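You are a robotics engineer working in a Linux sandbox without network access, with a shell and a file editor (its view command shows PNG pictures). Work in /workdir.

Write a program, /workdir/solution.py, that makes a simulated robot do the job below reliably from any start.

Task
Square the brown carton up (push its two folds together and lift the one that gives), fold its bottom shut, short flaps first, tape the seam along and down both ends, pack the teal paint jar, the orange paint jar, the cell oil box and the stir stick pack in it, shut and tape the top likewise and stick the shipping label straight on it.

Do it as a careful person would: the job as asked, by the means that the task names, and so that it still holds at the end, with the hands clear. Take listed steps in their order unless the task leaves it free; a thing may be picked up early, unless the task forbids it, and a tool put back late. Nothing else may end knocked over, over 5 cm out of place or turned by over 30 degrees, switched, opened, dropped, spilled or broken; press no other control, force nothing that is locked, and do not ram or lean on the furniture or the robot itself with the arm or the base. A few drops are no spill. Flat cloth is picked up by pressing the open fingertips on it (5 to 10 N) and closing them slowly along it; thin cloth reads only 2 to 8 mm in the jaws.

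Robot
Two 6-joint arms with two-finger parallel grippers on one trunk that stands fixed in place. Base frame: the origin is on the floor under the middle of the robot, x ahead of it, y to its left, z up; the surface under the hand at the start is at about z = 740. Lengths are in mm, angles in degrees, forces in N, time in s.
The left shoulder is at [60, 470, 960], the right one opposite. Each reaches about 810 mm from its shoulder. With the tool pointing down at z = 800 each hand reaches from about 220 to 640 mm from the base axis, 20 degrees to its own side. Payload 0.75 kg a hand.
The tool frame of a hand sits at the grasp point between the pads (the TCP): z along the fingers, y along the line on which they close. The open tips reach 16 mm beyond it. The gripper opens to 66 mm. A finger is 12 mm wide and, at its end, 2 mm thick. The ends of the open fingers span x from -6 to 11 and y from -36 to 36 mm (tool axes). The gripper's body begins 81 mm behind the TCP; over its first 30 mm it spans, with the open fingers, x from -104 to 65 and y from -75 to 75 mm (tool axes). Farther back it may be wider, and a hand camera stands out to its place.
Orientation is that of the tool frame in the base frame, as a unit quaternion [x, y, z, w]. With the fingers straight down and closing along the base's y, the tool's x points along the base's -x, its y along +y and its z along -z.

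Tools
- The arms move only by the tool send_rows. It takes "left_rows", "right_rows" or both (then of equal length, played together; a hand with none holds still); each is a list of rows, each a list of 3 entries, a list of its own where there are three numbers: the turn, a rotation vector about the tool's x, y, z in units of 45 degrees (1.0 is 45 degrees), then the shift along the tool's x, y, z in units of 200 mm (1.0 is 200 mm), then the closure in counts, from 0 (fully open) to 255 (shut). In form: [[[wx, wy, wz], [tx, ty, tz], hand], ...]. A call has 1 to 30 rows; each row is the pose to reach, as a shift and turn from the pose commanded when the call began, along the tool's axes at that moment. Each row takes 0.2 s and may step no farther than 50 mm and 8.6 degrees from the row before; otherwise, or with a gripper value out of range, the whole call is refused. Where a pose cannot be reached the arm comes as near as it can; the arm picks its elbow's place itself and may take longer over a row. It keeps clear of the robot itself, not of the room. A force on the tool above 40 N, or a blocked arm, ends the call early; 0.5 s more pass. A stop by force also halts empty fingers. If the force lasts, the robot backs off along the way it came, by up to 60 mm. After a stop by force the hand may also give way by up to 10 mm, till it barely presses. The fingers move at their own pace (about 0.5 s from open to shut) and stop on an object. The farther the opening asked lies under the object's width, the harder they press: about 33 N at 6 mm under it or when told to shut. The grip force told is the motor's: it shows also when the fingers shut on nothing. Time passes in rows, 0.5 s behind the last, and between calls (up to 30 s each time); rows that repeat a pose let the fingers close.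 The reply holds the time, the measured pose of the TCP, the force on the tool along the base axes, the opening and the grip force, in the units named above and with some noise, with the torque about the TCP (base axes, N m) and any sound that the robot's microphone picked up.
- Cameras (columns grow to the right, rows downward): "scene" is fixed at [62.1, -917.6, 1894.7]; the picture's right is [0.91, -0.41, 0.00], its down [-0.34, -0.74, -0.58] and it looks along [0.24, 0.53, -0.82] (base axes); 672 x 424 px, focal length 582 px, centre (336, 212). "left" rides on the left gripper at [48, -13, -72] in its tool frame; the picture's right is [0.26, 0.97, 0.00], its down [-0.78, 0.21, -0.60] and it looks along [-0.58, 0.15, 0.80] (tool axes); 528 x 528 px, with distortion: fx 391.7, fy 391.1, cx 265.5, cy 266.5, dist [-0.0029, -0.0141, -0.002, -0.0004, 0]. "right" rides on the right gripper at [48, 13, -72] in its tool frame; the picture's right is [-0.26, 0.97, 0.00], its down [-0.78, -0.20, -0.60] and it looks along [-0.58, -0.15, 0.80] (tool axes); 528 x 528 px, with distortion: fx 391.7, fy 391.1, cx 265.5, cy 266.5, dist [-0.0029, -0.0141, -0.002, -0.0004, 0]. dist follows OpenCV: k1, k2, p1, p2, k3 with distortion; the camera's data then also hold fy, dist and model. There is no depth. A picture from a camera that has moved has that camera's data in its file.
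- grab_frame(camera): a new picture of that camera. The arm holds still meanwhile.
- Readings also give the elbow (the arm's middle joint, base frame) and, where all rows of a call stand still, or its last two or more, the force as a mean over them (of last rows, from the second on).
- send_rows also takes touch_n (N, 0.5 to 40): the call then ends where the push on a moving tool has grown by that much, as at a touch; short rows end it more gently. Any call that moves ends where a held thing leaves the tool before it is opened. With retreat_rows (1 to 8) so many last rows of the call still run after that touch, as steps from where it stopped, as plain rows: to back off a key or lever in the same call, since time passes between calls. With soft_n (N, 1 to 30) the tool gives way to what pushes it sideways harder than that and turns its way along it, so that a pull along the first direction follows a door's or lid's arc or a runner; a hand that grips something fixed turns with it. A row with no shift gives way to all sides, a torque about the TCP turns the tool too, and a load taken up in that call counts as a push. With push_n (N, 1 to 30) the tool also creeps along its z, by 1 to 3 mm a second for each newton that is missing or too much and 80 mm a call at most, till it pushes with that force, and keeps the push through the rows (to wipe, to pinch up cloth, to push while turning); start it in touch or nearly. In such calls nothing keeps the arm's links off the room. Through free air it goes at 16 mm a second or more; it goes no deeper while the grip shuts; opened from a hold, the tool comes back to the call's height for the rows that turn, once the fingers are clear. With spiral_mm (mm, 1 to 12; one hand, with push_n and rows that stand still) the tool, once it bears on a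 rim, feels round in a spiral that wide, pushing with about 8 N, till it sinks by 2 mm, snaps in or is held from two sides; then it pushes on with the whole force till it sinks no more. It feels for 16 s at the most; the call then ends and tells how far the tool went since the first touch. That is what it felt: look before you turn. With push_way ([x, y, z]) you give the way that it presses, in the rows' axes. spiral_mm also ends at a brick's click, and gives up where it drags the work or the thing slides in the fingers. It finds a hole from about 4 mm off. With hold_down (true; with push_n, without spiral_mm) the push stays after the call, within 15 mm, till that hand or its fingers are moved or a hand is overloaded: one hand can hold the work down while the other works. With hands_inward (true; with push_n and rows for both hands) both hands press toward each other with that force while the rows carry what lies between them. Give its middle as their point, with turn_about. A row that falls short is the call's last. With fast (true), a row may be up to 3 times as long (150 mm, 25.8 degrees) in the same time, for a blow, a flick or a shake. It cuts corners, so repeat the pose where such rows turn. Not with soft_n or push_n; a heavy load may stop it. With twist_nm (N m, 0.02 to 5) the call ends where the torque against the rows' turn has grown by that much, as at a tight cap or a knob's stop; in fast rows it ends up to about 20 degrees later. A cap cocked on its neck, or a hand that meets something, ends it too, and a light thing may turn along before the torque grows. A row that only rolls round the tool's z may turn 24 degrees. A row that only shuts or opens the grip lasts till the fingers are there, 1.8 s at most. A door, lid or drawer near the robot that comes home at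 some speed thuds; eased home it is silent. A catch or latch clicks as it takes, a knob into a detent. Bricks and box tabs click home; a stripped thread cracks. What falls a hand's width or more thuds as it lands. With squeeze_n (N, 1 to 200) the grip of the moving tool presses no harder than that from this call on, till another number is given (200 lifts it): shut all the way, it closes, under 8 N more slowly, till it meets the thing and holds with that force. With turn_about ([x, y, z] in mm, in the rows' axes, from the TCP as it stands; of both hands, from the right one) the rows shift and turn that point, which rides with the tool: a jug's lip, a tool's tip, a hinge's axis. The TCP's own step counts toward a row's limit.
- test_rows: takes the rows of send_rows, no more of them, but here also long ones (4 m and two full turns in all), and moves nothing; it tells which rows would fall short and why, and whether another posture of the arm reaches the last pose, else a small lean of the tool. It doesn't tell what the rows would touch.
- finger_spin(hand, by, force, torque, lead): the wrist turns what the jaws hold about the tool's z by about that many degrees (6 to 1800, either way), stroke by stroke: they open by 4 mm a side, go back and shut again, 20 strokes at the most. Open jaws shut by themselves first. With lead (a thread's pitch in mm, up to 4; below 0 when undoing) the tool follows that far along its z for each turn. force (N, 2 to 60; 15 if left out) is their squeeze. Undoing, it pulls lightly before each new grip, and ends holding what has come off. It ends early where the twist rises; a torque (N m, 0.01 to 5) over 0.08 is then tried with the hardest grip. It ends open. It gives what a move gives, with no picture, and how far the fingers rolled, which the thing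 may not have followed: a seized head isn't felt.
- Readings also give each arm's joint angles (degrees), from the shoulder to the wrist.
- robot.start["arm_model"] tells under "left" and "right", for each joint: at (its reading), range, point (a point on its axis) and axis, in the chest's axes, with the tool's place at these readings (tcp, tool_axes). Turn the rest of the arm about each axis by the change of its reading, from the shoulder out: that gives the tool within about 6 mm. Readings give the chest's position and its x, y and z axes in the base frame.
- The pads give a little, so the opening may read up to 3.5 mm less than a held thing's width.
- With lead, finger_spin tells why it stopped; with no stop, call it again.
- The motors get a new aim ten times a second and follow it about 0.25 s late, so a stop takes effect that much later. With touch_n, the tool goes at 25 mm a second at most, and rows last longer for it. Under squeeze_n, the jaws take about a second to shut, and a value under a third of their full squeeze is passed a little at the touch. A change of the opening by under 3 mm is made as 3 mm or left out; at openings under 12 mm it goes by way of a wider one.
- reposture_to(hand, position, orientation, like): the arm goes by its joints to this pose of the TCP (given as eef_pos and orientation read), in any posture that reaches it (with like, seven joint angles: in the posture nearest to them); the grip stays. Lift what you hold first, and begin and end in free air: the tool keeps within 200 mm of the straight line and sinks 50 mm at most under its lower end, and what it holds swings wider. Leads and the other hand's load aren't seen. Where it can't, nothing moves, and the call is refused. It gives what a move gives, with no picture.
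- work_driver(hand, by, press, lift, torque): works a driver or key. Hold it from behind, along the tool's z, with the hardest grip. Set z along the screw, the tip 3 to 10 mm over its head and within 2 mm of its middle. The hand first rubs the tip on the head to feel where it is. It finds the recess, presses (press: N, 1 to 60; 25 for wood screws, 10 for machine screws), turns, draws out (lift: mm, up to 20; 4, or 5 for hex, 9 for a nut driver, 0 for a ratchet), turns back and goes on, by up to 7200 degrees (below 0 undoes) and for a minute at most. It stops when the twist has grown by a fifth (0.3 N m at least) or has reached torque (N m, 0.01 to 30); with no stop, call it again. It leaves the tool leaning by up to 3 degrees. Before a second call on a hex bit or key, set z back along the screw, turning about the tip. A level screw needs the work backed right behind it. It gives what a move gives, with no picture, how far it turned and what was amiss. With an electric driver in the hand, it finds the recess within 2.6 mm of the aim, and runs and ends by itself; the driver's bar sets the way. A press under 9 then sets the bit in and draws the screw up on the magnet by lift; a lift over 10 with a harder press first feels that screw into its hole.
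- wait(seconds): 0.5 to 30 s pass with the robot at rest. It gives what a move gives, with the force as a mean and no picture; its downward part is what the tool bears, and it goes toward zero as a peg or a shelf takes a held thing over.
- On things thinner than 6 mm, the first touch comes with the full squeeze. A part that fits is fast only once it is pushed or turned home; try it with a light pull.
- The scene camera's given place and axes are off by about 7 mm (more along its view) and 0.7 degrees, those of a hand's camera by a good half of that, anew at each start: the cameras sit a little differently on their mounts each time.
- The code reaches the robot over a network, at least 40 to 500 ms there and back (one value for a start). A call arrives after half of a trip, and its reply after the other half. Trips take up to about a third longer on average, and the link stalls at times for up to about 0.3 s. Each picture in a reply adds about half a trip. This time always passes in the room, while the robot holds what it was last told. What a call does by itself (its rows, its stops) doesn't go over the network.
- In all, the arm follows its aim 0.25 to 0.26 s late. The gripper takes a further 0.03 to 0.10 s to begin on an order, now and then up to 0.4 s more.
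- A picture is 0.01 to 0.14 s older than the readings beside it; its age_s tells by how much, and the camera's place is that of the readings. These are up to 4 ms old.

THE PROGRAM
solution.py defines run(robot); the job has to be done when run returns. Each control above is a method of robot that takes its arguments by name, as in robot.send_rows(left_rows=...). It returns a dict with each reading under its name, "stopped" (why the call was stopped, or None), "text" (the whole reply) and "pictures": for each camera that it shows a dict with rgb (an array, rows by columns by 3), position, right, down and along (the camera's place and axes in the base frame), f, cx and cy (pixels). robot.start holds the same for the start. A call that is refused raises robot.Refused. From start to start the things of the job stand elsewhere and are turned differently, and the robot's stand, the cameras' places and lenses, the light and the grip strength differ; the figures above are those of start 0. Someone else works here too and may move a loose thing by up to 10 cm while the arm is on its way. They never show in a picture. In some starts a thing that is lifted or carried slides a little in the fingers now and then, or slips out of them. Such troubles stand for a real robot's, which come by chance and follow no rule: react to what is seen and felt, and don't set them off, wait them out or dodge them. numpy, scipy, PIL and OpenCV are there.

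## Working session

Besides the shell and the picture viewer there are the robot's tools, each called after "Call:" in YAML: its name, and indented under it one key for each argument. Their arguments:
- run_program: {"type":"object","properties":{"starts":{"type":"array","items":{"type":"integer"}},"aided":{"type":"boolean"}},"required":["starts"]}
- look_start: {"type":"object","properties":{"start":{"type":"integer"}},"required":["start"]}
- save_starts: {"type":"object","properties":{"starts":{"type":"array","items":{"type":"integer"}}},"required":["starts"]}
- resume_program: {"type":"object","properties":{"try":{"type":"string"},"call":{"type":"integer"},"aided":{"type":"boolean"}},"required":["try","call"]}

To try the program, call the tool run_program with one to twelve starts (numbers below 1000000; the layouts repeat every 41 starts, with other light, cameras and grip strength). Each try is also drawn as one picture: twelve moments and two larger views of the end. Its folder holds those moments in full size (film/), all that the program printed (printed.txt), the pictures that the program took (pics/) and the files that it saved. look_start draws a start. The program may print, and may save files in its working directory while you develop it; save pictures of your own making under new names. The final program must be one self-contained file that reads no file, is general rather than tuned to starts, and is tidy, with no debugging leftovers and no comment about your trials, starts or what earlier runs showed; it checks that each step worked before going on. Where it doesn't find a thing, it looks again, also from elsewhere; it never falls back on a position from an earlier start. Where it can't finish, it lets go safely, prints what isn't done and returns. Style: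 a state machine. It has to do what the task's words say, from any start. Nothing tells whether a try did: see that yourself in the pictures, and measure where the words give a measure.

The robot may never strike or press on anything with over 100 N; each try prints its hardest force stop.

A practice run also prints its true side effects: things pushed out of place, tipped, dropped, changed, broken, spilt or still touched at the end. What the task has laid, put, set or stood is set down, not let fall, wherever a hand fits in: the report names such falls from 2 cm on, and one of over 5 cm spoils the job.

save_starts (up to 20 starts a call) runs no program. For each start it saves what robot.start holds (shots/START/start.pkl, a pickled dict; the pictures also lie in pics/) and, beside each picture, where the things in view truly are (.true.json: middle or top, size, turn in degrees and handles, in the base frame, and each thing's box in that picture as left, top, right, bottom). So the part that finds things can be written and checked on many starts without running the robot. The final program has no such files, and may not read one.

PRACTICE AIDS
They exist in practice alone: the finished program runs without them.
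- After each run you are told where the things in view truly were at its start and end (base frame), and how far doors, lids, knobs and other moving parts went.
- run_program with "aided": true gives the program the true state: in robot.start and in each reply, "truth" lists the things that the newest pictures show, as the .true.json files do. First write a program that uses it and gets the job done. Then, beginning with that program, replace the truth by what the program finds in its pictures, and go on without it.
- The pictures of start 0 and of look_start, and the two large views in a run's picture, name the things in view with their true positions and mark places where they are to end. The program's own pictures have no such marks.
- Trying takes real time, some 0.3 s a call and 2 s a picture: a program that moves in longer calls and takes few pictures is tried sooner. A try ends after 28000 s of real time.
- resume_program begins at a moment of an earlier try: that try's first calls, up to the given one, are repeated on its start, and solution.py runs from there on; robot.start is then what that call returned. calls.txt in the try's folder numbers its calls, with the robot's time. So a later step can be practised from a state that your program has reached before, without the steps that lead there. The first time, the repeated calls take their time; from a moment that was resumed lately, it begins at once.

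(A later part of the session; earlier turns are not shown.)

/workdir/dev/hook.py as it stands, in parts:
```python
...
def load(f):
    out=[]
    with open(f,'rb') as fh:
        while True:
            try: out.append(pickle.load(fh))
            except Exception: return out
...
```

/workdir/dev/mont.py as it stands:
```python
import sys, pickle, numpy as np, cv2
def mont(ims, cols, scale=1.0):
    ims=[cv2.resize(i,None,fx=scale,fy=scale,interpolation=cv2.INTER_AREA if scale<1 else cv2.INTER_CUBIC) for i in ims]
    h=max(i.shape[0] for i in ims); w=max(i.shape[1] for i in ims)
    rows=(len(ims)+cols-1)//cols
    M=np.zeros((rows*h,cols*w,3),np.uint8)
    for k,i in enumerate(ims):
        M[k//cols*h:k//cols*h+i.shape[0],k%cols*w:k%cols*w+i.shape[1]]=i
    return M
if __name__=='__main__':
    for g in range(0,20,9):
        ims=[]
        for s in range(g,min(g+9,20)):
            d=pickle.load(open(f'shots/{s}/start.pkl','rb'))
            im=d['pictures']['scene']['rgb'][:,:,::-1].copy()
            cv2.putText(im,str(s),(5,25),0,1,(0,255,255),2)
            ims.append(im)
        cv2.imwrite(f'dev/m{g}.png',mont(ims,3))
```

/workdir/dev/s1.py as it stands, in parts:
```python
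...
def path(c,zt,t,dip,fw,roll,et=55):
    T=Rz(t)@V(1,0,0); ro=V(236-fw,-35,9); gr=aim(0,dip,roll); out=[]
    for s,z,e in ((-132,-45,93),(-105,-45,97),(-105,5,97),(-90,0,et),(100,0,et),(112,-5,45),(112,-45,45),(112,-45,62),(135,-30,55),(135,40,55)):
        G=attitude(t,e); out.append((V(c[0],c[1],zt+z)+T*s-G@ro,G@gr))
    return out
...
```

```bash
cd /workdir; cat src/00_head.py src/10_arm.py src/20_rig.py
```

```text
"""Erect, fill, tape and label a carton with two soft arms.

Lengths are in mm, angles in degrees, forces in N, all in the base frame.
"""
from collections import namedtuple

import cv2
import numpy as np
from scipy import sparse
from scipy.spatial.transform import Rotation

TABLE = 740.0


class Trouble(Exception):
    """A step did not work out."""


# ---------------------------------------------------------------- geometry

def vec(*values):
    return np.array(values, float)


UP = vec(0, 0, 1)
norm = np.linalg.norm


def unit(v):
    return np.asarray(v, float) / norm(v)


def sin(angle):
    return np.sin(np.radians(angle))


def cos(angle):
    return np.cos(np.radians(angle))


def wrap(angle, period=360):
    return (angle + period / 2) % period - period / 2


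def heading(angle):
    return vec(cos(angle), sin(angle), 0)


def azimuth(v):
    return np.degrees(np.arctan2(v[1], v[0]))


def rot_x(a):
    return np.array([[1, 0, 0], [0, cos(a), -sin(a)], [0, sin(a), cos(a)]])


def rot_y(a):
    return np.array([[cos(a), 0, sin(a)], [0, 1, 0], [-sin(a), 0, cos(a)]])


def rot_z(a):
    return np.array([[cos(a), -sin(a), 0], [sin(a), cos(a), 0], [0, 0, 1]])


def turn(rotation_vector):
    return Rotation.from_rotvec(rotation_vector, degrees=True).as_matrix()


def rotvec(matrix):
    return Rotation.from_matrix(matrix).as_rotvec(degrees=True)


def aim(az, dip, roll=0):
    """Tool axes for fingers that point toward az and dip below the level.

    At roll 0 the jaws close level and the camera hangs below the fingers.
    """
    return rot_z(az) @ rot_y(dip - 90) @ np.diag([-1., 1, -1]) @ rot_z(roll)


class Pose(namedtuple("Pose", "p R")):
    """A place p and axes R."""

    def at(self, local):
        return self.p + np.asarray(local, float) @ self.R.T

    def local(self, point):
        return (point - self.p) @ self.R

    def shifted(self, shift):
        return Pose(self.p + shift, self.R)

    def raised(self, height):
        return self.shifted(UP * height)

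    def backed(self, distance):
        return self.shifted(-distance * self.R[:, 2])

    def turned(self, rotation, pivot):
        return Pose(pivot + rotation @ (self.p - pivot), rotation @ self.R)

    def then(self, other):
        return Pose(self.at(other.p), self.R @ other.R)

    def inverse(self):
        return Pose(-self.p @ self.R, self.R.T)

    def apart(self, other):
        return norm(other.p - self.p), norm(rotvec(self.R.T @ other.R))

    def toward(self, other, share):
        return Pose(self.p + share * (other.p - self.p),
                    self.R @ turn(share * rotvec(self.R.T @ other.R)))


def tips_at(point, axes):
    """The tool pose that has the middle of the fingertips at a point."""
    return Pose(point - 16 * axes[:, 2], axes)


# ---------------------------------------------------------------- the arms

OPEN, SHUT = 0, 255
JOINT_LOW = vec(-172, -100, 5, -172, -102, -172)
JOINT_HIGH = vec(172, 68, 175, 172, 123, 172)
COMPLIANCE = vec(.8, .127, .155, .88, .38, 2.9)     # degrees per N m of load
OWN_SAG = vec(0, .18, .08, .6, .4, .2)              # per N m of own weight
FRICTION = vec(.08, .33, .36, .17, .18, .2)         # degrees of dead band
GEAR_FRICTION = vec(0, .06, .02, 0, 0, 0)           # more per N m
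UPPER_ARM, FOREARM, HAND, CRANK = 305.94, 300.0, 199.9, 11.31
TOOL_AXES = aim(0, 0)


def closure(gap):
    """The gripper value for an opening in mm."""
    return int(np.clip(255 * (1 - gap / 66), OPEN, SHUT))


class Arm:
    """One arm. Its joint angles and poses are true ones: read plus offset."""

    def __init__(self, name):
        self.name = name
        self.side = 1 if name == "right" else -1
        self.shoulder = vec(60, -470 * self.side, 960)
        self.offset = np.zeros(6)
        self.mount_error = np.zeros(6)
        self.bias = np.zeros(6)         # lead learnt from the last errors
        self.push = np.zeros(3)         # force that the hand is to exert
        self.lean = np.zeros(6)         # the way each joint last turned
        self.load = (0.0, np.zeros(3))  # weight held, and where in the tool
        self.held = []                  # its outline, as points in the tool
        self.grip = OPEN
        self.sent = None                # the command that rows start from
        self.goal = None                # joint angles aimed at

    def read(self, reply):
        name = self.name
        raw = np.delete(reply[name + "_joint angles"], 2)
        self.told = Pose(vec(*reply[name + "_eef_pos"]), Rotation.from_quat(
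            reply[name + "_orientation"]).as_matrix())
        self.q = self.nearby(raw, self.told) + self.offset
        self.pose = self.forward(self.q)
        self.force = vec(*reply[name + "_ft_force"])
        self.gap = reply[name + "_finger_gap"]

    def nearby(self, q, pose):
        """Joint angles next to q that put the tool at the pose."""
        here, jacobian = self.forward(q), self.jacobian(q)
        miss = np.r_[np.degrees(pose.p - here.p) / 1000,
                     rotvec(pose.R @ here.R.T)]
        return q + np.linalg.solve(
            jacobian.T @ jacobian + 1e-3 * np.eye(6), jacobian.T @ miss)

    def links(self, q):
        """The joints' axes, a point on each, and the tool's pose."""
        waist = rot_z(self.side * q[0])
        elbow = self.shoulder + waist @ rot_y(q[1]) @ vec(60, 0, 300)
        forearm = waist @ rot_y(q[1] + q[2] - 90)
        wrist = elbow + FOREARM * forearm[:, 0]
        rolled = forearm @ rot_x(self.side * q[3])
        hand = rolled @ rot_y(q[4]) @ rot_x(self.side * q[5])
        axes = np.array([self.side * UP, waist[:, 1], waist[:, 1],
                         self.side * forearm[:, 0], rolled[:, 1],
                         self.side * hand[:, 0]])
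        points = np.array([self.shoulder] * 2 + [elbow] + [wrist] * 3)
        return axes, points, Pose(wrist + HAND * hand[:, 0], hand @ TOOL_AXES)

    def forward(self, q):
        return self.links(q)[2]

    def jacobian(self, q, point=None):
        """Shift (m) of a point on the tool and its turn, per joint radian."""
        axes, points, tool = self.links(q)
        lever = ((tool.p if point is None else point) - points) / 1000
        return np.c_[np.cross(axes, lever), axes].T

    def postures(self, pose):
        """The joint angles, with the wrist either way, that reach a pose."""
        wrist = pose.p - HAND * pose.R[:, 2] - self.shoulder
        c = (wrist @ wrist - UPPER_ARM ** 2 - FOREARM ** 2) / (
            2 * UPPER_ARM * FOREARM)
        if abs(c) > 1:
            return []
        bend = np.degrees(np.arccos(c))
        rise = (azimuth([norm(wrist[:2]), wrist[2]])
                + azimuth([UPPER_ARM + FOREARM * c, FOREARM * sin(bend)]))
        m = (rot_z(azimuth(wrist)) @ rot_y(bend - rise)).T @ pose.R \
            @ TOOL_AXES.T
        pitch = np.degrees(np.arccos(np.clip(m[0, 0], -1, 1)))
        found = [vec(self.side * azimuth(wrist), 90 - CRANK - rise,
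                     bend + CRANK,
                     self.side * azimuth([-s * m[2, 0], s * m[1, 0]]),
                     s * pitch,
                     self.side * azimuth([s * m[0, 2], s * m[0, 1]]))
                 for s in (1, -1)]
        return [q for q in found if self.margin(q) >= 0]

    def margin(self, q):
        """How far the nearest joint is from its limit."""
        raw = q - self.offset
        return min((raw - JOINT_LOW).min(), (JOINT_HIGH - raw).min())

    def follow(self, q, poses):
        """Joint angles along the poses, going on from q; None if it jumps."""
        path = []
        for pose in poses:
            options = self.postures(pose)
            if not options:
                return None
            best = min(options, key=lambda x: np.abs(x - q).sum())
            if np.abs(best - q).max() > (50 if abs(q[4]) > 8 else 100):
                return None
            path.append(best)
            q = best
        return path

    def command(self, q):
        """The pose to ask for so that the arm rests at q and pushes so."""
        axes, points, tool = self.links(q)
        elbow, wrist = points[2:4]

        def torque(weight, centre):
            return np.cross(centre - points, -weight * UP / 1000).dot(
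                axes.T).diagonal()

        upper = torque(7.8, (self.shoulder + 3 * elbow) / 4)
        lower = torque(7.2, .4 * elbow + .6 * wrist)
        own = (upper * (np.arange(6) < 2) + lower * (np.arange(6) < 3)
               + torque(7, tool.at((-8, 0, -113))))
        held = torque(self.load[0], tool.at(self.load[1]))
        friction = FRICTION + GEAR_FRICTION * np.abs(own + held)
        return self.forward(
            q - self.offset + self.bias + friction * self.lean - OWN_SAG * own
            + COMPLIANCE * (self.push @ self.jacobian(q)[:3] - held))

    def give_up(self):
        """Aim at where the arm is, with no lead."""
        self.bias, self.lean = np.zeros((2, 6))
        self.goal, self.push = self.q, np.zeros(3)
        self.sent = self.command(self.q)

    @property
    def target(self):
        return self.forward(self.goal)

    @property
    def tips(self):
        return self.pose.at((0, 0, 16))


def spread(waypoints, mm, deg):
    """Poses in small steps along lists of waypoints that are run together."""
    rows = []
    for i in range(max(map(len, waypoints)) - 1):
        legs = [(w[min(i, len(w) - 1)], w[min(i + 1, len(w) - 1)])
                for w in waypoints]
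        length = max(np.max(np.divide(a.apart(b), (mm, deg))) for a, b in legs)
        steps = max(1, int(np.ceil(length - 1e-6)))
        rows += [[a.toward(b, k / steps) for a, b in legs]
                 for k in range(1, steps + 1)]
    return [list(path) for path in zip(*rows)]


def eased(start, path):
    """The joint path with shorter steps at both of its ends."""
    before = path[-2] if len(path) > 1 else start
    first = [start + .4 * (path[0] - start)] if len(path) > 1 else []
    last = [before + share * (path[-1] - before) for share in (.55, .85, 1)]
    return first + path[:-1] + last


# ---------------------------------------------------------------- moving

class Stopped(Trouble):
    """A move was ended early by force."""


class Rig:
    """Both arms, driven to true poses."""

    def __init__(self, robot):
        self.robot = robot
        self.left, self.right = self.arms = Arm("left"), Arm("right")
        self.scene_error = np.zeros(6)
        self.heard = []
        self.take(robot.start)
        for arm in self.arms:
            arm.sent, arm.goal = arm.told, arm.q
            arm.mount = arm.told.inverse().then(
                camera_pose(robot.start["pictures"][arm.name]))

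    def take(self, reply):
        self.reply = reply
        self.heard.append(str(reply.get("heard") or ""))
        for arm in self.arms:
            arm.read(reply)
        return reply

    def wait(self, seconds=0.5):
        self.take(self.robot.wait(seconds=seconds))

    def anchor(self, arm):
        """Command the present pose absolutely, so that rows start from it."""
        arm.give_up()
        self.take(self.robot.reposture_to(
            hand=arm.name, position=arm.sent.p.tolist(),
            orientation=Rotation.from_matrix(arm.sent.R).as_quat().tolist(),
            like=np.insert(arm.goal - arm.offset, 2, 0).tolist()))

    def play(self, paths, push=None, relax=False, **options):
        """Run joint paths of equal length, {arm: [angles]}, together.

        push, {arm: force}, is built up on the way; relax lets former pushes
        and the learnt lead die away.
        """
        commands = []
        for arm, path in paths.items():
            poses, bias, before = [arm.sent], arm.bias, arm.push
            after = (push or {}).get(arm, before * (not relax))
            for k, q in enumerate(path, 1):
                share = k / len(path)
                arm.lean = np.clip(arm.lean + (q - arm.goal) / .1, -1, 1)
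                arm.bias = bias * (1 - share * relax)
                arm.push = before + share * (after - before)
                arm.goal = q
                poses.append(arm.command(q))
            commands.append(poses)
        commands = spread(commands, 48, 8.3)
        for first in range(0, len(commands[0]), 30):
            rows = {}
            for arm, poses in zip(paths, commands):
                poses = poses[first:first + 30]
                steps = [arm.sent.inverse().then(pose) for pose in poses]
                rows[arm.name + "_rows"] = [
                    [(rotvec(s.R) / 45).tolist(), (s.p / 200).tolist(),
                     arm.grip] for s in steps]
                arm.sent = poses[-1]
            stopped = self.take(self.robot.send_rows(**rows, **options))[
                "stopped"]
            if stopped:
                for arm in paths:
                    arm.give_up()
                raise Stopped(stopped)

    def plan(self, left, right, mm, deg):
        """Joint paths along straight lines through the waypoints."""
        ways = {arm: [arm.target] + ([way] if isinstance(way, Pose) else way)
                for arm, way in zip(self.arms, (left, right)) if way}
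        paths = {}
        for arm, poses in zip(ways, spread(list(ways.values()), mm, deg)):
            start = arm.follow(arm.q, [arm.target])
            arm.goal = start[0] if start else arm.goal
            paths[arm] = arm.follow(arm.goal, poses)
            if paths[arm] is None:
                raise Trouble(f"the {arm.name} arm cannot follow its path")
        return paths

    def move(self, left=None, right=None, mm=30, deg=7, relax=True, **options):
        """Go through a pose or a list of poses with either arm or both."""
        paths = self.plan(left, right, mm, deg)
        self.play({arm: eased(arm.goal, path) for arm, path in paths.items()},
                  relax=relax, **options)

    def go(self, arm, way, **options):
        self.move(**{arm.name: way}, **options)

    def learn(self, arm, gain):
        """Add a share of the joints' errors to the lead."""
        error = arm.goal - arm.q
        if np.abs(error[[3, 5]]).max() > 12:
            wrong = arm.pose.inverse().then(arm.target)
            error = arm.nearby(arm.q, arm.pose.then(wrong)) - arm.q
        overshot = error * arm.lean < -.12
        arm.lean = np.where(np.abs(error) > .12, np.sign(error), arm.lean)
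        arm.bias = arm.bias + gain * error * np.where(overshot, .5, 1)

    def settle(self, *arms, within=1.8, tries=1):
        """Close in on the poses aimed at."""
        for _ in range(tries):
            off = [arm for arm in arms
                   if norm(arm.tips - arm.target.at((0, 0, 16))) > within]
            if not off:
                return
            for arm in off:
                self.learn(arm, .9)
            self.play({arm: [arm.goal] * 2 for arm in off})

    def reach(self, arm, way, **options):
        self.go(arm, way, **options)
        self.settle(arm)

    def track(self, left=None, right=None, gain=.7, limit=26, mm=20, deg=6):
        """Follow poses one by one against loads, up to a limit of force."""
        ways = {arm: way for arm, way in zip(self.arms, (left, right)) if way}
        for i in range(max(map(len, ways.values()))):
            step = {arm.name: way[min(i, len(way) - 1)]
                    for arm, way in ways.items()}
            self.play(self.plan(step.get("left"), step.get("right"), mm, deg))
            if any(norm(arm.force) > limit for arm in ways):
                return False
            for arm in ways:
                self.learn(arm, gain)
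        return True

    def grip(self, arm, value, **options):
        arm.grip = value
        self.play({arm: [arm.goal] * 3}, **options)

    def swing(self, left=None, right=None):
        """Go to postures by the joints."""
        goals = {arm: q for arm, q in zip(self.arms, (left, right))
                 if q is not None}
        steps = 1 + int(max(np.abs((q - arm.goal) / (4, 4, 4, 6, 6, 7)).max()
                            for arm, q in goals.items()))
        self.play({arm: eased(arm.goal, [
            arm.goal + (q - arm.goal) * k / steps for k in range(1, steps + 1)])
            for arm, q in goals.items()}, relax=True)

    def look(self, arm=None):
        """A picture from an arm's camera, or from the scene camera."""
        name = arm.name if arm else "scene"
        view = View(self.robot.grab_frame(camera=name)["pictures"][name], arm)
        view.correct(self.scene_error if arm is None
                     else np.r_[arm.offset, arm.mount_error])
        return view
```

```bash
cd /workdir; cat src/25_route.py src/50_model.py src/70_erect.py; cat dev/hook.py dev/exp.py dev/dry.py dev/core.py dev/logs.sh solution.py
```

```text
# ---------------------------------------------------------------- routes

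HAND_POINTS = np.array(
    [(x, y, z) for x, half, depths in (
        (-22, 75, (-81, -111)), (22, 75, (-81, -111)), (65, 28, (-81, -111)),
        (-104, 25, (-81, -130)), (-32, 42, (-140, -220)),
        (32, 42, (-140, -220)), (0, 36, (16,)))
     for y in (-half, half) for z in depths], float)


def headroom(arm, q, heaps):
    """How far the hand and what it holds stay above the platform, the things
    on the table, the leaflet behind them, and heaps (centre, radius)."""
    points = arm.forward(q).at(np.vstack([HAND_POINTS, *arm.held]))
    floor = np.maximum(TABLE + np.where(points[:, 0] < 215, 97, 80),
                       TABLE + 2 * (points[:, 0] - 610))
    for centre, radius in heaps:
        outside = np.maximum(0, norm((points - centre)[:, :2], axis=1) - radius)
        floor = np.maximum(floor, centre[2] - 3 * outside)
    return (points[:, 2] - floor).min()


def branches(arm, poses):
    """(joint margin, first posture) for the ways to run through the poses."""
    dense = spread([[poses[0]] + list(poses)], 25, 6)[0]
    found = []
    for q in arm.postures(poses[0]):
        path = arm.follow(q, dense)
        if path:
            found.append((min(min(arm.margin(x), abs(x[4]) + 3,
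                                  x[2] - CRANK - 5) for x in path), q))
    return found


def choose(arm, options):
    """The list of poses, and its first posture, that suits the arm best."""
    rated = [(min(margin, 15) - .02 * np.abs(q - arm.goal).sum() - .3 * i, i, q)
             for i, poses in enumerate(options)
             for margin, q in branches(arm, poses)]
    if not rated:
        raise Trouble(f"out of the {arm.name} arm's reach")
    _, i, q = max(rated, key=lambda entry: entry[0])
    return options[i], q


def route(arm, goal, heaps):
    """Postures by which the arm swings to the goal and keeps its headroom."""
    def lifted(q, by):
        return q + vec(0, -.55, -.3, 0, 0, 0) * by

    need = min(10, headroom(arm, arm.goal, heaps) - 8,
               headroom(arm, goal, heaps) - 8)
    middle = (arm.goal + goal) / 2
    ways = [[]] + [[lifted(middle, by)] for by in (10, 20, 35)] + [
        [lifted(arm.goal, by), lifted(goal, by)] for by in (10, 20, 35, 50)]
    for way in ways:
        stops = [arm.goal] + way + [goal]
        if all(headroom(arm, q, heaps) >= need and arm.margin(q) >= 0
               for a, b in zip(stops, stops[1:])
               for q in np.linspace(a, b, 12)):
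            return stops[1:]
    raise Trouble(f"no free way for the {arm.name} arm")


# ---------------------------------------------------------------- the carton

LONG, SHORT, WALL, FLAP, CARD = 210.0, 150.0, 101.0, 75.0, 3.5
HALF_LONG, HALF_SHORT = LONG / 2 + CARD, SHORT / 2 + CARD
SEAM = 150          # the seam's azimuth in which the gun can run along it
NEAR, FAR = RIGHT, LEFT = -1, 1


class Box:
    """The standing carton. s runs along its seam toward the robot's left, n
    across it away from the robot, and h up from the top of its shut flaps."""

    def __init__(self, x, y, seam, top, skew=0.0):
        self.seam = SEAM + wrap(seam - SEAM + 25, 180) - 25
        self.top, self.skew = top, skew
        self.centre = vec(x, y, top)
        self.along, self.across = heading(self.seam), heading(self.seam - 90)

    def at(self, s, n, h):
        return self.centre + s * self.along + n * self.across + h * UP

    def aim(self, off_seam, dip, roll=0):
        return aim(self.seam + off_seam, dip, roll)

    def on_short(self, end, angle, radius, n=0.0):
        """A point just outside the short flap that is folded by an angle."""
        inward = radius * sin(angle) - 5 * cos(angle)
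        return self.at(end * (LONG / 2 + 2 - inward), n,
                       radius * cos(angle) + 4 * sin(angle) - 5)

    def on_long(self, side, angle, radius, s=0.0):
        inward = radius * sin(angle) - 5 * cos(angle)
        return self.at(s, side * (SHORT / 2 + 2 - inward),
                       radius * cos(angle) + 2 * sin(angle) - 2)


ON_FLAPS, ON_BOTTOM = TABLE + 178.8, TABLE + 106.5      # heights of its top


# ---------------------------------------------------------------- the job

Flat = namedtuple("Flat", "centre along deep")


class Job:
    """What is known of the work, and the moves that all steps share."""

    def __init__(self, robot):
        self.rig = Rig(robot)
        self.left, self.right = self.rig.arms
        self.heaps = []
        self.spot = vec(370, -120, TABLE)
        self.box = None

    def swing(self, arm, posture):
        for stop in route(arm, posture, self.heaps):
            self.rig.swing(**{arm.name: stop})

    def enter(self, arm, *options):
        """Swing to the start of the best of some lists of poses; return it."""
        poses, posture = choose(arm, options)
        self.swing(arm, posture)
        return poses

    def park(self, *arms):
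        for arm in arms:
            self.swing(arm, PARK)

    def stands(self, box):
        self.box = box
        self.heaps = [(box.at(0, 0, FLAP), 135)]
        return box


def open_carton(job):
    """Push the two folds together and lift the right one, which gives."""
    rig, left, right = job.rig, job.left, job.right
    flat = see_flat(job)
    u, yaw = flat.along, azimuth(flat.along)
    fixed, giving = flat.centre - 180 * u, flat.centre + 180 * u
    left.grip = right.grip = SHUT

    def approach(fold, out, axes):
        return [tips_at(fold + 15 * out + up * UP, axes) for up in (100, 20)]

    radial = azimuth(fixed - left.shoulder)
    blocking = job.enter(left, *[
        approach(fixed, -u, axes) + [tips_at(fixed - 7 * u, axes)]
        for dip in (60, 50, 42) for az in (yaw, (yaw + radial) / 2, radial)
        for axes in [aim(az, dip, -90)]])
    pushing = job.enter(right, *[
        approach(giving, u, axes) + [tips_at(giving + 15 * u + 2 * UP, axes),
                                     tips_at(giving - 190 * u + 150 * UP, axes)]
        for roll in (0, 180) for dip in (88, 78)
        for axes in [turn(12 * flat.deep) @ aim(yaw + 90, dip, roll)]])
    rig.move(blocking[1], pushing[1])
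    rig.settle(left, right)
    rig.move(blocking[2], pushing[2], mm=8, push={left: -10 * UP})
    touching = pushing[2].shifted(-22 * u)
    rig.go(right, touching, mm=6)

    def press(pose, force, **options):
        rig.move(left.target, pose, push={left: force * u - 10 * UP,
                                          right: -force * u}, **options)
        return norm(left.tips - right.tips)

    span = press(touching.raised(3), 9)
    for force, lift in ((15, 12), (18, 24), (21, 32), (24, 36), (27, 38),
                        (30, 40), (33, 40), (35, 40)):
        if press(touching.raised(lift), force) < span - 7:
            break
    else:
        raise Trouble("the fold did not give")
    hinge = left.tips + (LONG + 4) * u + CARD * UP
    below = 2
    for angle, share in ((32, .45), (46, .3), (60, .25), (75, .2), (90, .2),
                         (104, .2)):
        press(tips_at(hinge + (SHORT * cos(angle) + 3) * u
                      + (SHORT * sin(angle) - below) * UP, touching.R),
              share * force, mm=12)
        out, up = (right.tips - hinge) @ np.c_[u, UP]
        if angle > 40:
            below = 2 + np.clip(np.sqrt(SHORT ** 2 - (out - 3) ** 2) - up, 0, 20)
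    back = [right.target.shifted(step * u) for step in (40, 80, 130)]
    rig.go(right, back, mm=15)
    rig.move(blocking[0], back[-1].raised(50))


def stand_carton(job):
    """Take the lying tube by its upper near flap and hang it bottom up."""
    rig, left, right = job.rig, job.left, job.right
    flat, skew = see_lying(job)
    job.heaps = [(flat.centre + 140 * UP, 200)]
    job.park(left)
    edge = (flat.centre + (SHORT * cos(skew) - 75) * flat.along
            - (WALL / 2 + FLAP) * flat.deep + (SHORT * sin(skew) + 5) * UP)
    yaw = azimuth(flat.deep)
    hang = job.spot + vec(75, -70, 275)

    def way(roll):
        axes = aim(yaw, 32, roll)
        bite = Pose(edge + 30 * flat.deep + 8 * UP, axes)
        return [Pose(edge - 20 * flat.deep + 150 * UP, axes),
                Pose(edge - 20 * flat.deep + 35 * UP, axes), bite,
                bite.raised(125), Pose(hang + vec(-100, 0, 20), aim(5, 45, roll)),
                Pose(hang + vec(-50, 0, 25), aim(5, 70, roll)),
                Pose(hang, aim(5, 96, roll))]

    right.grip = OPEN
    poses = job.enter(right, way(-90), way(90))
    rig.go(right, poses[1:3], mm=12)
    right.grip = SHUT
    rig.go(right, poses[2].raised(25), mm=8)
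    rig.go(right, poses[3], mm=15)
    rig.go(right, poses[4:], mm=15, deg=4)


"dev only: logging, truth, resume"
import sys,glob,json,pickle,os; sys.path.insert(0,'/workdir/dev')
from core import *
import core
class D: n=0; T={}; verbose=True; log={}; job=None; moved=()
def P(*a):
    with open('log.txt','a') as f: print(*a,file=f)
def I(v): return '['+' '.join('%d'%round(x) for x in v)+']'
def key(r): return (r.get('t'),tuple(r['left_eef_pos']),tuple(r['right_eef_pos']))
def truth(r):
    for t in r.get('truth') or []:
        t['n']=D.n; D.T[t['name'].replace('brown carton ','')]=t
def angles():
    T={n:t for n,t in D.T.items() if t['n']==D.n}
    g=lambda n:('%d'%T[n]['now'] if n in T else '-')
    w=[T[n]['now'] if n!='back wall' else 180-T[n]['now'] for n in ('left wall','right wall','back wall') if n in T]
    o='W'+('%d'%w[0] if w else '-')
    for e in ('bottom','top'):
        s=','.join(g(f'{a} {e} flap') for a in ('left','right','front','back'))
        if s.strip('0,-'): o+=' '+e[0].upper()+':'+s
    if 'inside' in T: o+=' in'+I(T['inside']['top']+[T['inside']['yaw']])
    return o
class Proxy:
    def __init__(s,robot): s._r=robot; s.start=robot.start; s.Refused=robot.Refused
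    def __getattr__(s,name):
        f=getattr(s._r,name)
        def call(**kw):
            r=f(**kw)
            if name=='test_rows': return r
            D.n+=1; truth(r)
            if name=='grab_frame':
                c=kw['camera']; pic=r['pictures'][c]; cv2.imwrite(f'L{D.n:03d}_{c}.png',pic['rgb'][:,:,::-1]); D.last=f'L{D.n:03d}_{c}'
            if r.get('heard'): P('    heard',D.n,r['heard'])
            if r.get('stopped'): P('    STOPPED',D.n,r['stopped'][:100])
            return r
        return call
Rig.__getstate__=lambda s:{k:v for k,v in s.__dict__.items() if k not in('robot','reply')}
def save(rig):
    D.log[key(rig.reply)]=pickle.dumps((D.job,D.n,D.T,{k:v for k,v in rig.reply.items() if k!='pictures'}))
    with open('states.bin','ab') as f: pickle.dump((D.n,key(rig.reply),D.log[key(rig.reply)]),f)
def load(f):
    out=[]
    with open(f,'rb') as fh:
        while True:
            try: out.append(pickle.load(fh))
            except Exception: return out
def wrapm(name,after):
    f=getattr(Rig,name)
    def g(s,*a,**k):
        try: r=f(s,*a,**k); return r
        finally: after(s,a,locals().get('r'))
    setattr(Rig,name,g)
def dry(): return getattr(D,"dry",False)
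def after_play(s,a,r):
    save(s)
    if D.verbose: P(f'#{D.n}',' '.join(f"{m.name[0]} {I(m.tips)} e{I(m.tips-m.target.at((0,0,16)))} F{I(m.force)} g{m.gap:.0f}" for m in a[0]),angles())
def after_look(s,a,v):
    if v is None: return
    d=dict(v.__dict__); d.pop('rgb'); d['arm']=v.arm and v.arm.name; d['truth']=[t for t in D.T.values() if t['n']==D.n]; d['arms']=[(m.q,m.gap) for m in s.arms]; d['state']=getattr(D.job,'state',None)
    pickle.dump(d,open(D.last+'.pkl','wb'))
wrapm('play',after_play); wrapm('wait',lambda s,a,r:save(s)); wrapm('look',after_look)
class Holder: pass
def begin(robot,make=None):
    "the job object: new, or restored from the moment that is resumed"
    px=Proxy(robot); r=robot.start
    if r['t']>0:
        best=(1e9,None,None); k0=key(r)
        for f in sorted(glob.glob('/workdir/runs/*/states.bin'),reverse=True)[:80]:
            for n,k,v in load(f):
                d=abs(k[0]-k0[0])*2+np.abs(vec(*k[1],*k[2])-vec(*k0[1],*k0[2])).sum()
                if d<best[0]-1e-6 or (f==best[1] and abs(d-best[0])<1e-6): best=(d,f,v)
            if best[0]<1e-6: break
        D.job,D.n,D.T,_=pickle.loads(best[2])
        px.start=dict(r,pictures=pickle.load(open('/workdir/shots/0/start.pkl','rb'))['pictures'])
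        if not isinstance(D.job,Job):
            old=D.job.rig; D.job=Job(px); D.job.rig=old; D.job.left,D.job.right=old.arms
        for k,v in Job(px).__dict__.items(): D.job.__dict__.setdefault(k,v)
        for a in D.job.rig.arms:
            for k,v in Arm(a.name).__dict__.items(): a.__dict__.setdefault(k,v)
        D.job.rig.robot=px; D.job.rig.take(r); P('resumed from',best[1],D.n,'dist %.1f'%best[0])
    elif make: D.job=make(px)
    else: D.job=Job(px)
    truth(r); return D.job
def view(f):
    "a saved look"
    f=f[:-4] if f[-4]=='.' else f; v=View.__new__(View); v.__dict__.update(pickle.load(open(f+'.pkl','rb'))); v.rgb=np.ascontiguousarray(cv2.imread(f+'.png')[:,:,::-1]); v.file=f
    v.arm=v.arm and Arm(v.arm); return v
core.P=P
def tlook(job):
    v=D.verbose; job.rig.look(); return D.T
def t_flat(job):
    t=tlook(job)['inside']; y=t['yaw']; u,w=heading(y),heading(y+90); c=vec(*t['top'])+44.5*w+75*u; c[2]=TABLE
    return Flat(c,u,w)
def wall_angle():
    c=[(t['n'],t['now'] if n!='back wall' else 180-t['now']) for n,t in D.T.items() if n in('left wall','right wall','back wall')]
    return max(c)[1]
def t_box(job,top=None):
    t=tlook(job)['inside']; top=top or job.box.top; W=wall_angle(); u=heading(t['yaw']); n=np.cross(UP,u)*(1 if top>TABLE+150 else -1)
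    c=vec(*t['top'])+75*cos(W)*u+75*(sin(W)-1)*n
    b=Box(c[0],c[1],t['yaw'],top,90-W); P('   box',I(c),'seam %.0f W %.0f'%(b.seam,W),'age',D.n-t['n']); return job.stands(b)
core.see_flat=t_flat; core.see_box=t_box
def t_lying(job): return t_flat(job),wall_angle()
core.see_lying=t_lying
def parts(): P('    ',{k.replace(' wall',''):I(v['centre']) for k,v in D.T.items() if 'wall' in k and v['n']>=D.n-1})
from hook import *
def run(robot):
    j=begin(robot); rig=j.rig; L,R=rig.arms
    open_carton(j); P('--',D.n); stand_carton(j); rig.wait(1); rig.look(); parts(); rig.look(R)
#!/usr/bin/env python3
# usage: dry.py RUN CALL | dry.py START  -- kinematic dry run of solution.py (lines starting with ! and failures are shown; -v all)
import sys,os,json,pickle,runpy; sys.path.insert(0,'/workdir/dev')
from hook import *
import hook,core
args=[a for a in sys.argv[1:] if a!='-v']
class Fake:
    class Refused(Exception): pass
    def __init__(s,r): s.start=r; s.r=dict(r); s.A={h:Arm(h) for h in('left','right')}
    def reply(s): s.r=dict(s.r); s.r['t']+=1; s.r['stopped']=None; s.r['heard']=None; return s.r
    def put(s,h):
        a=getattr(D.job.rig,h); q=a.goal-a.offset; p=a.forward(q); s.r=dict(s.r)
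        s.r[h+'_eef_pos']=p.p.tolist(); s.r[h+'_orientation']=Rotation.from_matrix(p.R).as_quat().tolist(); s.r[h+'_joint angles']=np.insert(q,2,0).tolist(); s.r[h+'_ft_force']=[0,0,0]
        s.r[h+'_finger_gap']=max(66*(1-a.grip/255),getattr(D,'fakegap',0))
    def send_rows(s,**kw):
        for h in s.A:
            if kw.get(h+'_rows'): s.put(h)
        return s.reply()
    def reposture_to(s,**kw): return s.reply()
    def wait(s,**kw): return s.reply()
    def grab_frame(s,camera):
        pic=dict(PICS[camera])
        if camera!='scene':
            a=getattr(D.job.rig,camera); c=a.told.then(a.mount); pic.update(position=c.p,right=c.R[:,0],down=c.R[:,1],along=c.R[:,2])
        return dict(pictures={camera:pic},truth=list(D.T.values() and [dict(t) for t in D.T.values()]))
st=args[0].split('start')[-1]; st=int(st)%41
r=pickle.load(open(f'/workdir/shots/{st}/start.pkl','rb')); PICS=r['pictures']
if len(args)>1: r=pickle.loads([v for n,k,v in load(f'/workdir/runs/{args[0]}/states.bin') if n==int(args[1])][-1])[3]
else:
    r['truth']=[t for c in ('scene','left','right') for t in json.load(open(f'/workdir/shots/{st}/pics/000_{c}.true.json'))['things']]
    core.adjust=lambda v:(np.zeros(30),np.zeros(30),1)
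if len(args)>1 and not r.get('truth'): r['truth']=[]
os.makedirs('/tmp/dry',exist_ok=True); os.chdir('/tmp/dry'); os.system('rm -f /tmp/dry/*'); D.dry=True
if len(args)>1: r['t']=r['t']
runpy.run_path('/workdir/solution.py')['run'](Fake(r))
print(''.join(l for l in open('log.txt') if '-v' in sys.argv or l.startswith(('!','FAILED'))),end=''); print('dry end',D.n)
"import the src modules as one namespace"
import glob,sys
for _f in sorted(glob.glob('/workdir/src/*.py')): exec(compile(open(_f).read(),_f,'exec'))
np.set_printoptions(precision=1,suppress=True,linewidth=200)
#!/bin/bash
n=$(ls /workdir/runs | tail -1 | cut -d_ -f1)
for d in /workdir/runs/${n}_*; do echo "== $(basename $d)"; cat $d/log.txt; grep -A12 Traceback $d/printed.txt | tail -8; done
import sys,traceback; sys.path.insert(0,'/workdir/dev')
import exp
def run(robot):
    try: exp.run(robot)
    except Exception as e: exp.P('FAILED',exp.D.n,repr(e)[:300],[(f.filename.split('/')[-1],f.lineno) for f in traceback.extract_tb(e.__traceback__) if 'hook' not in f.filename][1:])
```

```bash
cd /workdir; cat src/30_calib.py; cat dev/cam.py dev/pm.py; ls runs | tail -5; ls runs/059*; cat runs/059*/log.txt | cut -c1-700 | tail -30
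```

```text
# ---------------------------------------------------------------- cameras

def camera_pose(picture):
    u, _, v = np.linalg.svd(np.c_[picture["right"], picture["down"],
                                  picture["along"]])
    return Pose(vec(*picture["position"]), u @ v)


class View:
    """A picture with its camera's pose (x right, y down, z along)."""

    def __init__(self, picture, arm):
        self.rgb = np.ascontiguousarray(picture["rgb"], np.uint8)
        self.arm = arm
        self.lens = np.array([[picture["f"], 0, picture["cx"]],
                              [0, picture.get("fy", picture["f"]),
                               picture["cy"]], [0, 0, 1]])
        self.dist = np.array(picture.get("dist", np.zeros(5)), float)
        self.pose = self.mount = camera_pose(picture)
        if arm:
            self.mount = arm.mount
            self.raw = arm.nearby(arm.q - arm.offset,
                                  self.pose.then(arm.mount.inverse()))

    def correct(self, errors):
        """Set the pose for the joints' offsets and the mount's errors."""
        shift, tilt = errors[-6:-3], errors[-3:]
        self.pose = self.mount.then(Pose(shift, turn(tilt)))
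        if self.arm:
            self.q = self.raw + errors[:6]
            self.tool = self.arm.forward(self.q)
            self.pose = self.tool.then(self.pose)

    def twists(self):
        """The camera's shift (mm) and turn (rad) per unit of each error."""
        by_mount = np.kron(np.diag([1, np.radians(1)]), self.pose.R)
        if not self.arm:
            return by_mount
        by_joint = self.arm.jacobian(self.q, self.pose.p) * np.radians(
            np.repeat([1000, 1], 3))[:, None]
        return np.c_[by_joint, by_mount]

    def flat(self, pixels):
        """Undistorted picture coordinates at unit depth."""
        return cv2.undistortPoints(np.reshape(pixels, (-1, 1, 2)).astype(float),
                                   self.lens, self.dist).reshape(-1, 2)

    def rays(self, flat):
        rays = np.c_[flat, np.ones(len(flat))] @ self.pose.R.T
        return rays / norm(rays, axis=1, keepdims=True)


def features(view):
    """Distinct spots of a picture, apart from the fingers."""
    mask = np.full(view.rgb.shape[:2], 255, np.uint8)
    if view.arm:
        for finger in ([(0, 220), (170, 135), (185, 200), (15, 528), (0, 528)],
                       [(360, 195), (415, 185), (528, 255), (528, 528),
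                        (425, 528)]):
            cv2.fillPoly(mask, [np.array(finger)], 0)
        mask = np.ascontiguousarray(mask[:, ::-view.arm.side])
    spots, looks = cv2.SIFT_create(1000, contrastThreshold=.02).detectAndCompute(
        cv2.cvtColor(view.rgb, cv2.COLOR_RGB2GRAY), mask)
    if len(spots) < 8:
        return np.zeros((0, 2)), np.zeros((0, 128), np.float32)
    return (view.flat([spot.pt for spot in spots]),
            np.sqrt(looks / looks.sum(1, keepdims=True)))


def matches(a, b, spots_a, spots_b, slack):
    """Index pairs of the spots that two views share."""
    (flat_a, looks_a), (flat_b, looks_b) = spots_a, spots_b
    if min(len(flat_a), len(flat_b)) < 8:
        return []
    likeness = looks_a @ looks_b.T
    second, best = np.partition(likeness, -2, axis=1)[:, -2:].T
    mate = likeness.argmax(1)
    across = np.cross(unit(b.pose.p - a.pose.p), a.rays(flat_a))
    off_plane = (across * b.rays(flat_b[mate])).sum(1) / norm(across, axis=1)
    i = np.flatnonzero((1 - best < .6 * (1 - second)) & (best > .9)
                       & (likeness.argmax(0)[mate] == np.arange(len(mate)))
                       & (np.abs(off_plane) < sin(slack)))
    if len(i) < 7:
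        return []
    pairs = flat_a[i], flat_b[mate[i]]
    fits = [(cv2.findHomography(*pairs, cv2.RANSAC, .0065)[1], 6)]
    if len(i) >= 12:
        fits.append((cv2.findEssentialMat(*pairs, np.eye(3), cv2.RANSAC, .99,
                                          .0026)[1], 12))
    keep = np.zeros(len(i), bool)
    for inliers, least in fits:
        if inliers is not None and inliers.sum() >= least:
            keep |= inliers.ravel() > 0
    return zip(i[keep], mate[i[keep]])


def sightings(views):
    """Arrays of view, point and picture place for points seen thrice."""
    spots = [features(view) for view in views]
    first = np.cumsum([0] + [len(flat) for flat, _ in spots])
    links = np.array([(first[a] + i, first[b] + j)
                      for a in range(len(views)) for b in range(a)
                      for i, j in matches(views[a], views[b], spots[a],
                                          spots[b], 9)]).reshape(-1, 2)
    _, point = sparse.csgraph.connected_components(sparse.coo_matrix(
        (np.ones(len(links)), links.T), (first[-1],) * 2), directed=False)
    view = np.repeat(np.arange(len(views)), np.diff(first))
    _, which, repeats = np.unique(point * len(views) + view,
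                                  return_inverse=True, return_counts=True)
    keep = repeats[which] == 1
    keep &= np.bincount(point, keep)[point] >= 3
    return (view[keep], np.unique(point[keep], return_inverse=True)[1],
            np.vstack([flat for flat, _ in spots])[keep])


def sum_by(index, values):
    total = np.zeros((index.max() + 1,) + values.shape[1:])
    np.add.at(total, index, values)
    return total


def adjust(views):
    """Bundle adjustment: joint offsets and mount errors of the left arm and
    the right arm, then the scene camera's errors; and their uncertainty."""
    arm_spread = [1.3, .4, .3, 2.5, 1.8, 1.8, 2, 2, 5, .4, .4, .4]
    prior = vec(*arm_spread, *arm_spread, 5, 5, 10, .6, .6, .6) ** -2
    parts = [slice(24, 30) if not view.arm else
             slice(0, 12) if view.arm.side < 0 else slice(12, 24)
             for view in views]
    seen_by, point, flat = sightings(views)
    if len(point) < 100:
        raise Trouble("too little to see for the calibration")
    errors, places = np.zeros(30), None
    for scale in (30, 30, 20, 12, 8, 5, 3, 2, 1.5, 1.2, 1, 1, 1, 1):
        twists = np.zeros((len(views), 6, 30))
        for view, part, twist in zip(views, parts, twists):
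            view.correct(errors[part])
            twist[:, part] = view.twists()
        eyes = np.array([view.pose.p for view in views])[seen_by]
        axes = np.array([view.pose.R for view in views])[seen_by]
        if places is None:
            rays = np.einsum("nij,nj->ni", axes, np.c_[flat, np.ones(len(flat))])
            rays /= norm(rays, axis=1, keepdims=True)
            across = np.eye(3) - rays[:, :, None] * rays[:, None]
            places = np.linalg.solve(
                sum_by(point, across) + 1e-7 * np.eye(3),
                sum_by(point, across @ eyes[:, :, None]))[:, :, 0]
        sight = places[point] - eyes
        local = np.einsum("nji,nj->ni", axes, sight)
        depth = np.maximum(local[:, 2:], 20)
        miss = (local[:, :2] / depth - flat) * 390
        root = (local[:, 2] > 20) * (
            1 + (norm(miss, axis=1) / scale) ** 2) ** -.75
        by_place = np.concatenate(
            [np.tile(np.eye(2), (len(flat), 1, 1)),
             -(local[:, :2] / depth)[:, :, None]], 2
        ) @ axes.transpose(0, 2, 1) * (390 * root / depth[:, 0])[:, None, None]
        by_error = np.concatenate(
            [-by_place, np.cross(by_place, sight[:, None])], 2) @ twists[seen_by]
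        both = np.concatenate([by_error, (miss * root[:, None])[:, :, None]], 2)
        mixed = sum_by(point, by_place.transpose(0, 2, 1) @ both)
        moved = np.linalg.solve(sum_by(
            point, by_place.transpose(0, 2, 1) @ by_place) + 1e-5 * np.eye(3),
            mixed)
        normal = (np.tensordot(both, both, ([0, 1], [0, 1]))
                  - np.tensordot(mixed, moved, ([0, 1], [0, 1])))
        covariance = np.linalg.inv(normal[:30, :30] + np.diag(prior))
        step = -covariance @ (normal[:30, 30] + prior * errors)
        errors = errors + step
        places = places - np.clip(moved @ np.r_[step, 1], -60, 60)
    return errors, np.sqrt(covariance.diagonal()), np.mean(root > .5)


PARK = vec(0, -25, 105, 0, 75, 0)
SURVEY = {
    "left": [(40, 20, 75, -10, 75, -15), (30, 30, 70, 15, 70, -45),
             (60, 10, 80, -20, 75, -35), (65, 20, 65, 0, 95, -10),
             (75, 30, 75, -30, 75, -25), (55, 0, 95, 10, 85, 25),
             (55, -5, 110, -20, 60, 5), (40, 50, 50, 55, 70, 15),
             (60, 45, 45, -5, 85, 70), (60, 40, 35, -5, 90, -10),
             (55, 30, 40, -10, 90, -80), (70, 30, 90, -85, 30, -145),
             (80, 5, 105, -70, 45, -135), (50, 10, 105, 85, 25, 35),
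             (55, 25, 80, -25, 20, 150)],
    "right": [(20, -5, 130, 25, 25, 50), (35, -15, 115, 15, 65, -5),
              (45, 10, 100, -10, 60, -50), (5, 15, 85, 0, 80, -105),
              (-25, -10, 105, 0, 85, -110), (5, -40, 140, 15, 60, -85),
              (-5, -40, 160, 5, 25, -95), (50, -10, 140, 90, 15, 25),
              (15, -30, 145, 15, 20, 115), (55, 15, 100, -20, 60, 145),
              (40, 5, 95, -5, 70, 130), (60, 15, 75, 5, 70, 95),
              (35, 20, 80, -5, 40, 130), (35, 20, 70, -5, 85, 45),
              (80, -35, 150, -65, 60, -40)]}


def calibrate(rig):
    """Find the joints' offsets from pictures in many postures.

    Returns the pictures, with their true poses.
    """
    for arm in rig.arms:
        rig.anchor(arm)
    rig.swing(PARK, PARK)
    views = [rig.look()]
    for arm in rig.arms:
        for posture in SURVEY[arm.name]:
            rig.swing(**{arm.name: vec(*posture)})
            views.append(rig.look(arm))
        rig.swing(**{arm.name: PARK})
    errors, spread_, agreeing = adjust(views)
    if agreeing < .5 or spread_[[0, 3, 4, 12, 15, 16]].max() > .25:
        raise Trouble("the calibration is not sure enough")
    rig.scene_error = errors[24:]
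    for arm, own in zip(rig.arms, errors[:24].reshape(2, 12)):
        arm.goal = arm.goal + own[:6] - arm.offset
        arm.offset, arm.mount_error = own[:6], own[6:]
    rig.wait()
    return views


import json,numpy as np,cv2
np.set_printoptions(precision=1,suppress=True,linewidth=200)
def load(f):
    c=json.load(open(f.replace('.png','.json'))); c={k:(np.array(v) if isinstance(v,list) else v) for k,v in c.items()}
    c['bgr']=cv2.imread(f); return c
def KD(c): return np.array([[c['f'],0,c['cx']],[0,c.get('fy',c['f']),c['cy']],[0,0,1.]]),np.array(c.get('dist',np.zeros(5)),float)
def ray(c,uv):
    K,D=KD(c); n=cv2.undistortPoints(np.array(uv,float).reshape(-1,1,2),K,D).reshape(-1,2)
    return n[:,:1]*c['right']+n[:,1:]*c['down']+c['along']
def onz(c,uv,z):
    d=ray(c,uv); return c['position']+d*((z-c['position'][2])/d[:,2:])
def proj(c,P):
    K,D=KD(c); X=(np.reshape(P,(-1,3))-c['position'])@np.c_[c['right'],c['down'],c['along']]
    return cv2.projectPoints(X,np.zeros(3),np.zeros(3),K,D)[0].reshape(-1,2)
def zoom(f,x0,y0,x1,y1,s,gamma=1):
    im=cv2.imread(f)[y0:y1,x0:x1]; im=(255*(im/255.)**gamma).astype(np.uint8)
    return cv2.resize(im,None,fx=s,fy=s,interpolation=cv2.INTER_CUBIC)
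def ortho(c,z,x0,x1,y0,y1,s=2,gamma=1,grid=50):
    "top view at height z: x up, y to the left"
    xs=np.arange(x1,x0,-1/s); ys=np.arange(y1,y0,-1/s)
    X,Y=np.meshgrid(xs,ys,indexing='ij'); uv=proj(c,np.c_[X.ravel(),Y.ravel(),np.full(X.size,z)].astype(float)).astype(np.float32).reshape(*X.shape,2)
    im=cv2.remap(c['bgr'],uv[...,0],uv[...,1],cv2.INTER_CUBIC); im=(255*(im/255.)**gamma).astype(np.uint8)
    if grid:
        for x in range(int(np.ceil(x0/grid))*grid,int(x1),grid):
            cv2.line(im,(0,int((x1-x)*s)),(12,int((x1-x)*s)),(0,255,0)); cv2.putText(im,str(x),(12,int((x1-x)*s)+4),0,.4,(0,255,0))
        for y in range(int(np.ceil(y0/grid))*grid,int(y1),grid):
            cv2.line(im,(int((y1-y)*s),0),(int((y1-y)*s),12),(0,255,0)); cv2.putText(im,str(y),(int((y1-y)*s)-15,24),0,.4,(0,255,0))
    return im
#!/usr/bin/env python3
# usage: pm.py out cols scale files...
import sys; sys.path.insert(0,'/workdir/dev')
from mont import *
import os
out,cols,sc=sys.argv[1],int(sys.argv[2]),float(sys.argv[3])
ims=[]
for f in sys.argv[4:]:
    im=cv2.imread(f); cv2.putText(im,os.path.basename(f)[:-4],(4,18),0,0.6,(0,255,255),2); ims.append(im)
cv2.imwrite(out,mont(ims,cols,sc))
055_start7
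056_start7
057_start7
058_start7
059_start7
L070_scene.pkl
L070_scene.png
calls.txt
film
film.png
log.txt
pics
printed.txt
solution.py
states.bin
resumed from /workdir/runs/057_start7/states.bin 69 dist 0.4
#71 l [385 34 841] e[-2 1 1] F[-7 7 2] g0 W2 in[349 -90 818 -87]
#72 r [407 -359 840] e[-1 -2 0] F[1 -1 3] g0 W2 in[349 -90 818 -87]
#73 l [385 32 760] e[-2 0 0] F[-2 0 3] g0 r [408 -357 762] e[0 0 2] F[2 1 4] g0 W2 in[349 -90 818 -87]
#74 l [387 29 739] e[-1 5 -1] F[-9 13 14] g0 r [406 -357 742] e[-1 0 0] F[-1 -1 3] g0 W2 in[349 -90 818 -87]
#75 r [406 -338 741] e[-1 -3 -1] F[-7 -2 2] g0 W2 in[349 -86 819 -87]
#76 l [387 28 739] e[0 4 -1] F[-7 17 13] g0 r [406 -333 745] e[-1 2 0] F[3 -8 -6] g0 W2 in[350 -80 820 -87]
#77 l [388 28 739] e[0 3 -1] F[-5 22 12] g0 r [405 -333 754] e[-1 2 0] F[0 -15 -6] g0 W2 in[350 -79 822 -88]
#78 l [388 27 739] e[1 3 -1] F[-7 26 11] g0 r [405 -332 767] e[-1 3 1] F[3 -17 -5] g0 W2 in[351 -76 826 -88]
#79 l [388 26 739] e[0 2 -1] F[-4 23 10] g0 r [405 -332 775] e[-1 3 1] F[0 -20 -5] g0 W2 in[350 -75 828 -88]
#80 l [388 26 739] e[0 1 -1] F[-6 28 11] g0 r [404 -329 779] e[-3 6 1] F[0 -20 -3] g0 W16 in[350 -83 819 -88]
#81 l [388 25 739] e[0 1 -1] F[-2 29 9] g0 r [404 -328 783] e[-3 7 3] F[-1 -24 0] g0 W18 in[350 -83 819 -88]
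#82 l [388 25 739] e[1 1 -1] F[2 30 11] g0 r [404 -327 786] e[-2 8 4] F[-1 -29 1] g0 W19 in[350 -83 819 -88]
#83 l [389 26 740] e[2 2 0] F[2 4 1] g0 r [405 -329 786] e[-1 6 4] F[0 -4 1] g0 W10 in[352 -77 826 -88]
#84 l [389 26 740] e[2 2 0] F[3 5 1] g0 r [405 -329 786] e[-1 6 4] F[4 -5 1] g0 W10 in[352 -78 825 -88]
FAILED 84 Trouble('the fold did not give') [('exp.py', 4), ('70_erect.py', 74)]
```

```bash
cd /workdir; tail -5 runs/059*/calls.txt | cut -c1-1500; cat runs/059*/printed.txt | tail -5 | cut -c1-600; python3 - <<'E'
import sys; sys.path.insert(0,'/workdir/dev')
from hook import *
for n,k,v in load('/workdir/runs/059_start7/states.bin'):
    if n in (82,83): 
        r=pickle.loads(v)[3]; print(n,r['text'][:1800]); print()
E
```

```text
80 168.9 s send_rows
81 170.2 s send_rows
82 171.5 s send_rows
83 173.3 s send_rows
84 174.6 s send_rows
82 t: 171.5
left_eef_pos: [381.1, 25.7, 751.6]
left_orientation: [0.031, 0.967, -0.249, 0.031]
left_ft_force: [2.1, 30.4, 11.0]
left_ft_torque: [0.24, 0.15, -0.32]
left_finger_gap: 0.0
left_finger_force: 19.8
left_joint angles: [48.1, 44.1, 0.0, 89.8, 38.9, 27.7, 12.3]
left_elbow: [228.1, 283.0, 1134.1]
right_eef_pos: [397.5, -335.2, 801.7]
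right_orientation: [-0.02, 0.994, 0.109, -0.002]
right_ft_force: [-1.4, -28.6, 0.9]
right_ft_torque: [0.1, 0.0, -0.17]
right_finger_gap: 0.0
right_finger_force: 19.7
right_joint angles: [15.1, 19.2, 0.0, 119.9, 19.2, 39.7, -1.9]
right_elbow: [210.0, -430.1, 1224.1]
left joints allow a turn about the tool's z of: [190.0, -160.0]
right joints allow a turn about the tool's z of: [170.0, -170.0]
chest position: [-0.2, 0.2, 960.1]
chest axes: [[1.0, 0.0, 0.0002], [0.0, 1.0, -0.0002], [-0.0002, 0.0002, 1.0]]

83 t: 173.3
left_eef_pos: [382.4, 26.8, 752.1]
left_orientation: [0.031, 0.967, -0.25, 0.031]
left_ft_force: [1.6, 4.1, 0.9]
left_ft_torque: [-0.06, 0.08, -0.12]
left_finger_gap: 0.0
left_finger_force: 20.2
left_joint angles: [47.8, 44.0, 0.0, 89.9, 39.2, 27.7, 11.9]
left_elbow: [229.0, 284.0, 1135.0]
right_eef_pos: [398.4, -337.3, 801.8]
right_orientation: [-0.019, 0.994, 0.108, -0.002]
right_ft_force: [-0.2, -3.7, 1.4]
right_ft_torque: [-0.08, 0.04, 0.0]
right_finger_gap: 0.0
right_finger_force: 19.8
right_joint angles: [14.8, 19.3, 0.0, 119.8, 19.2, 39.9, -2.1]
right_elbow: [210.0, -430.1, 1224.1]
left joints allow a turn about the tool's z of: [180.0, -160.0]
right joints allow a turn about the tool's z of: [170.0, -170.0]
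chest position: [0.0, 0.1, 960.1]
chest axes: [[1.0, 0.0, 0.0], [0.0, 1.0, 0.0], [0.0, 0.0, 1.0]]
```

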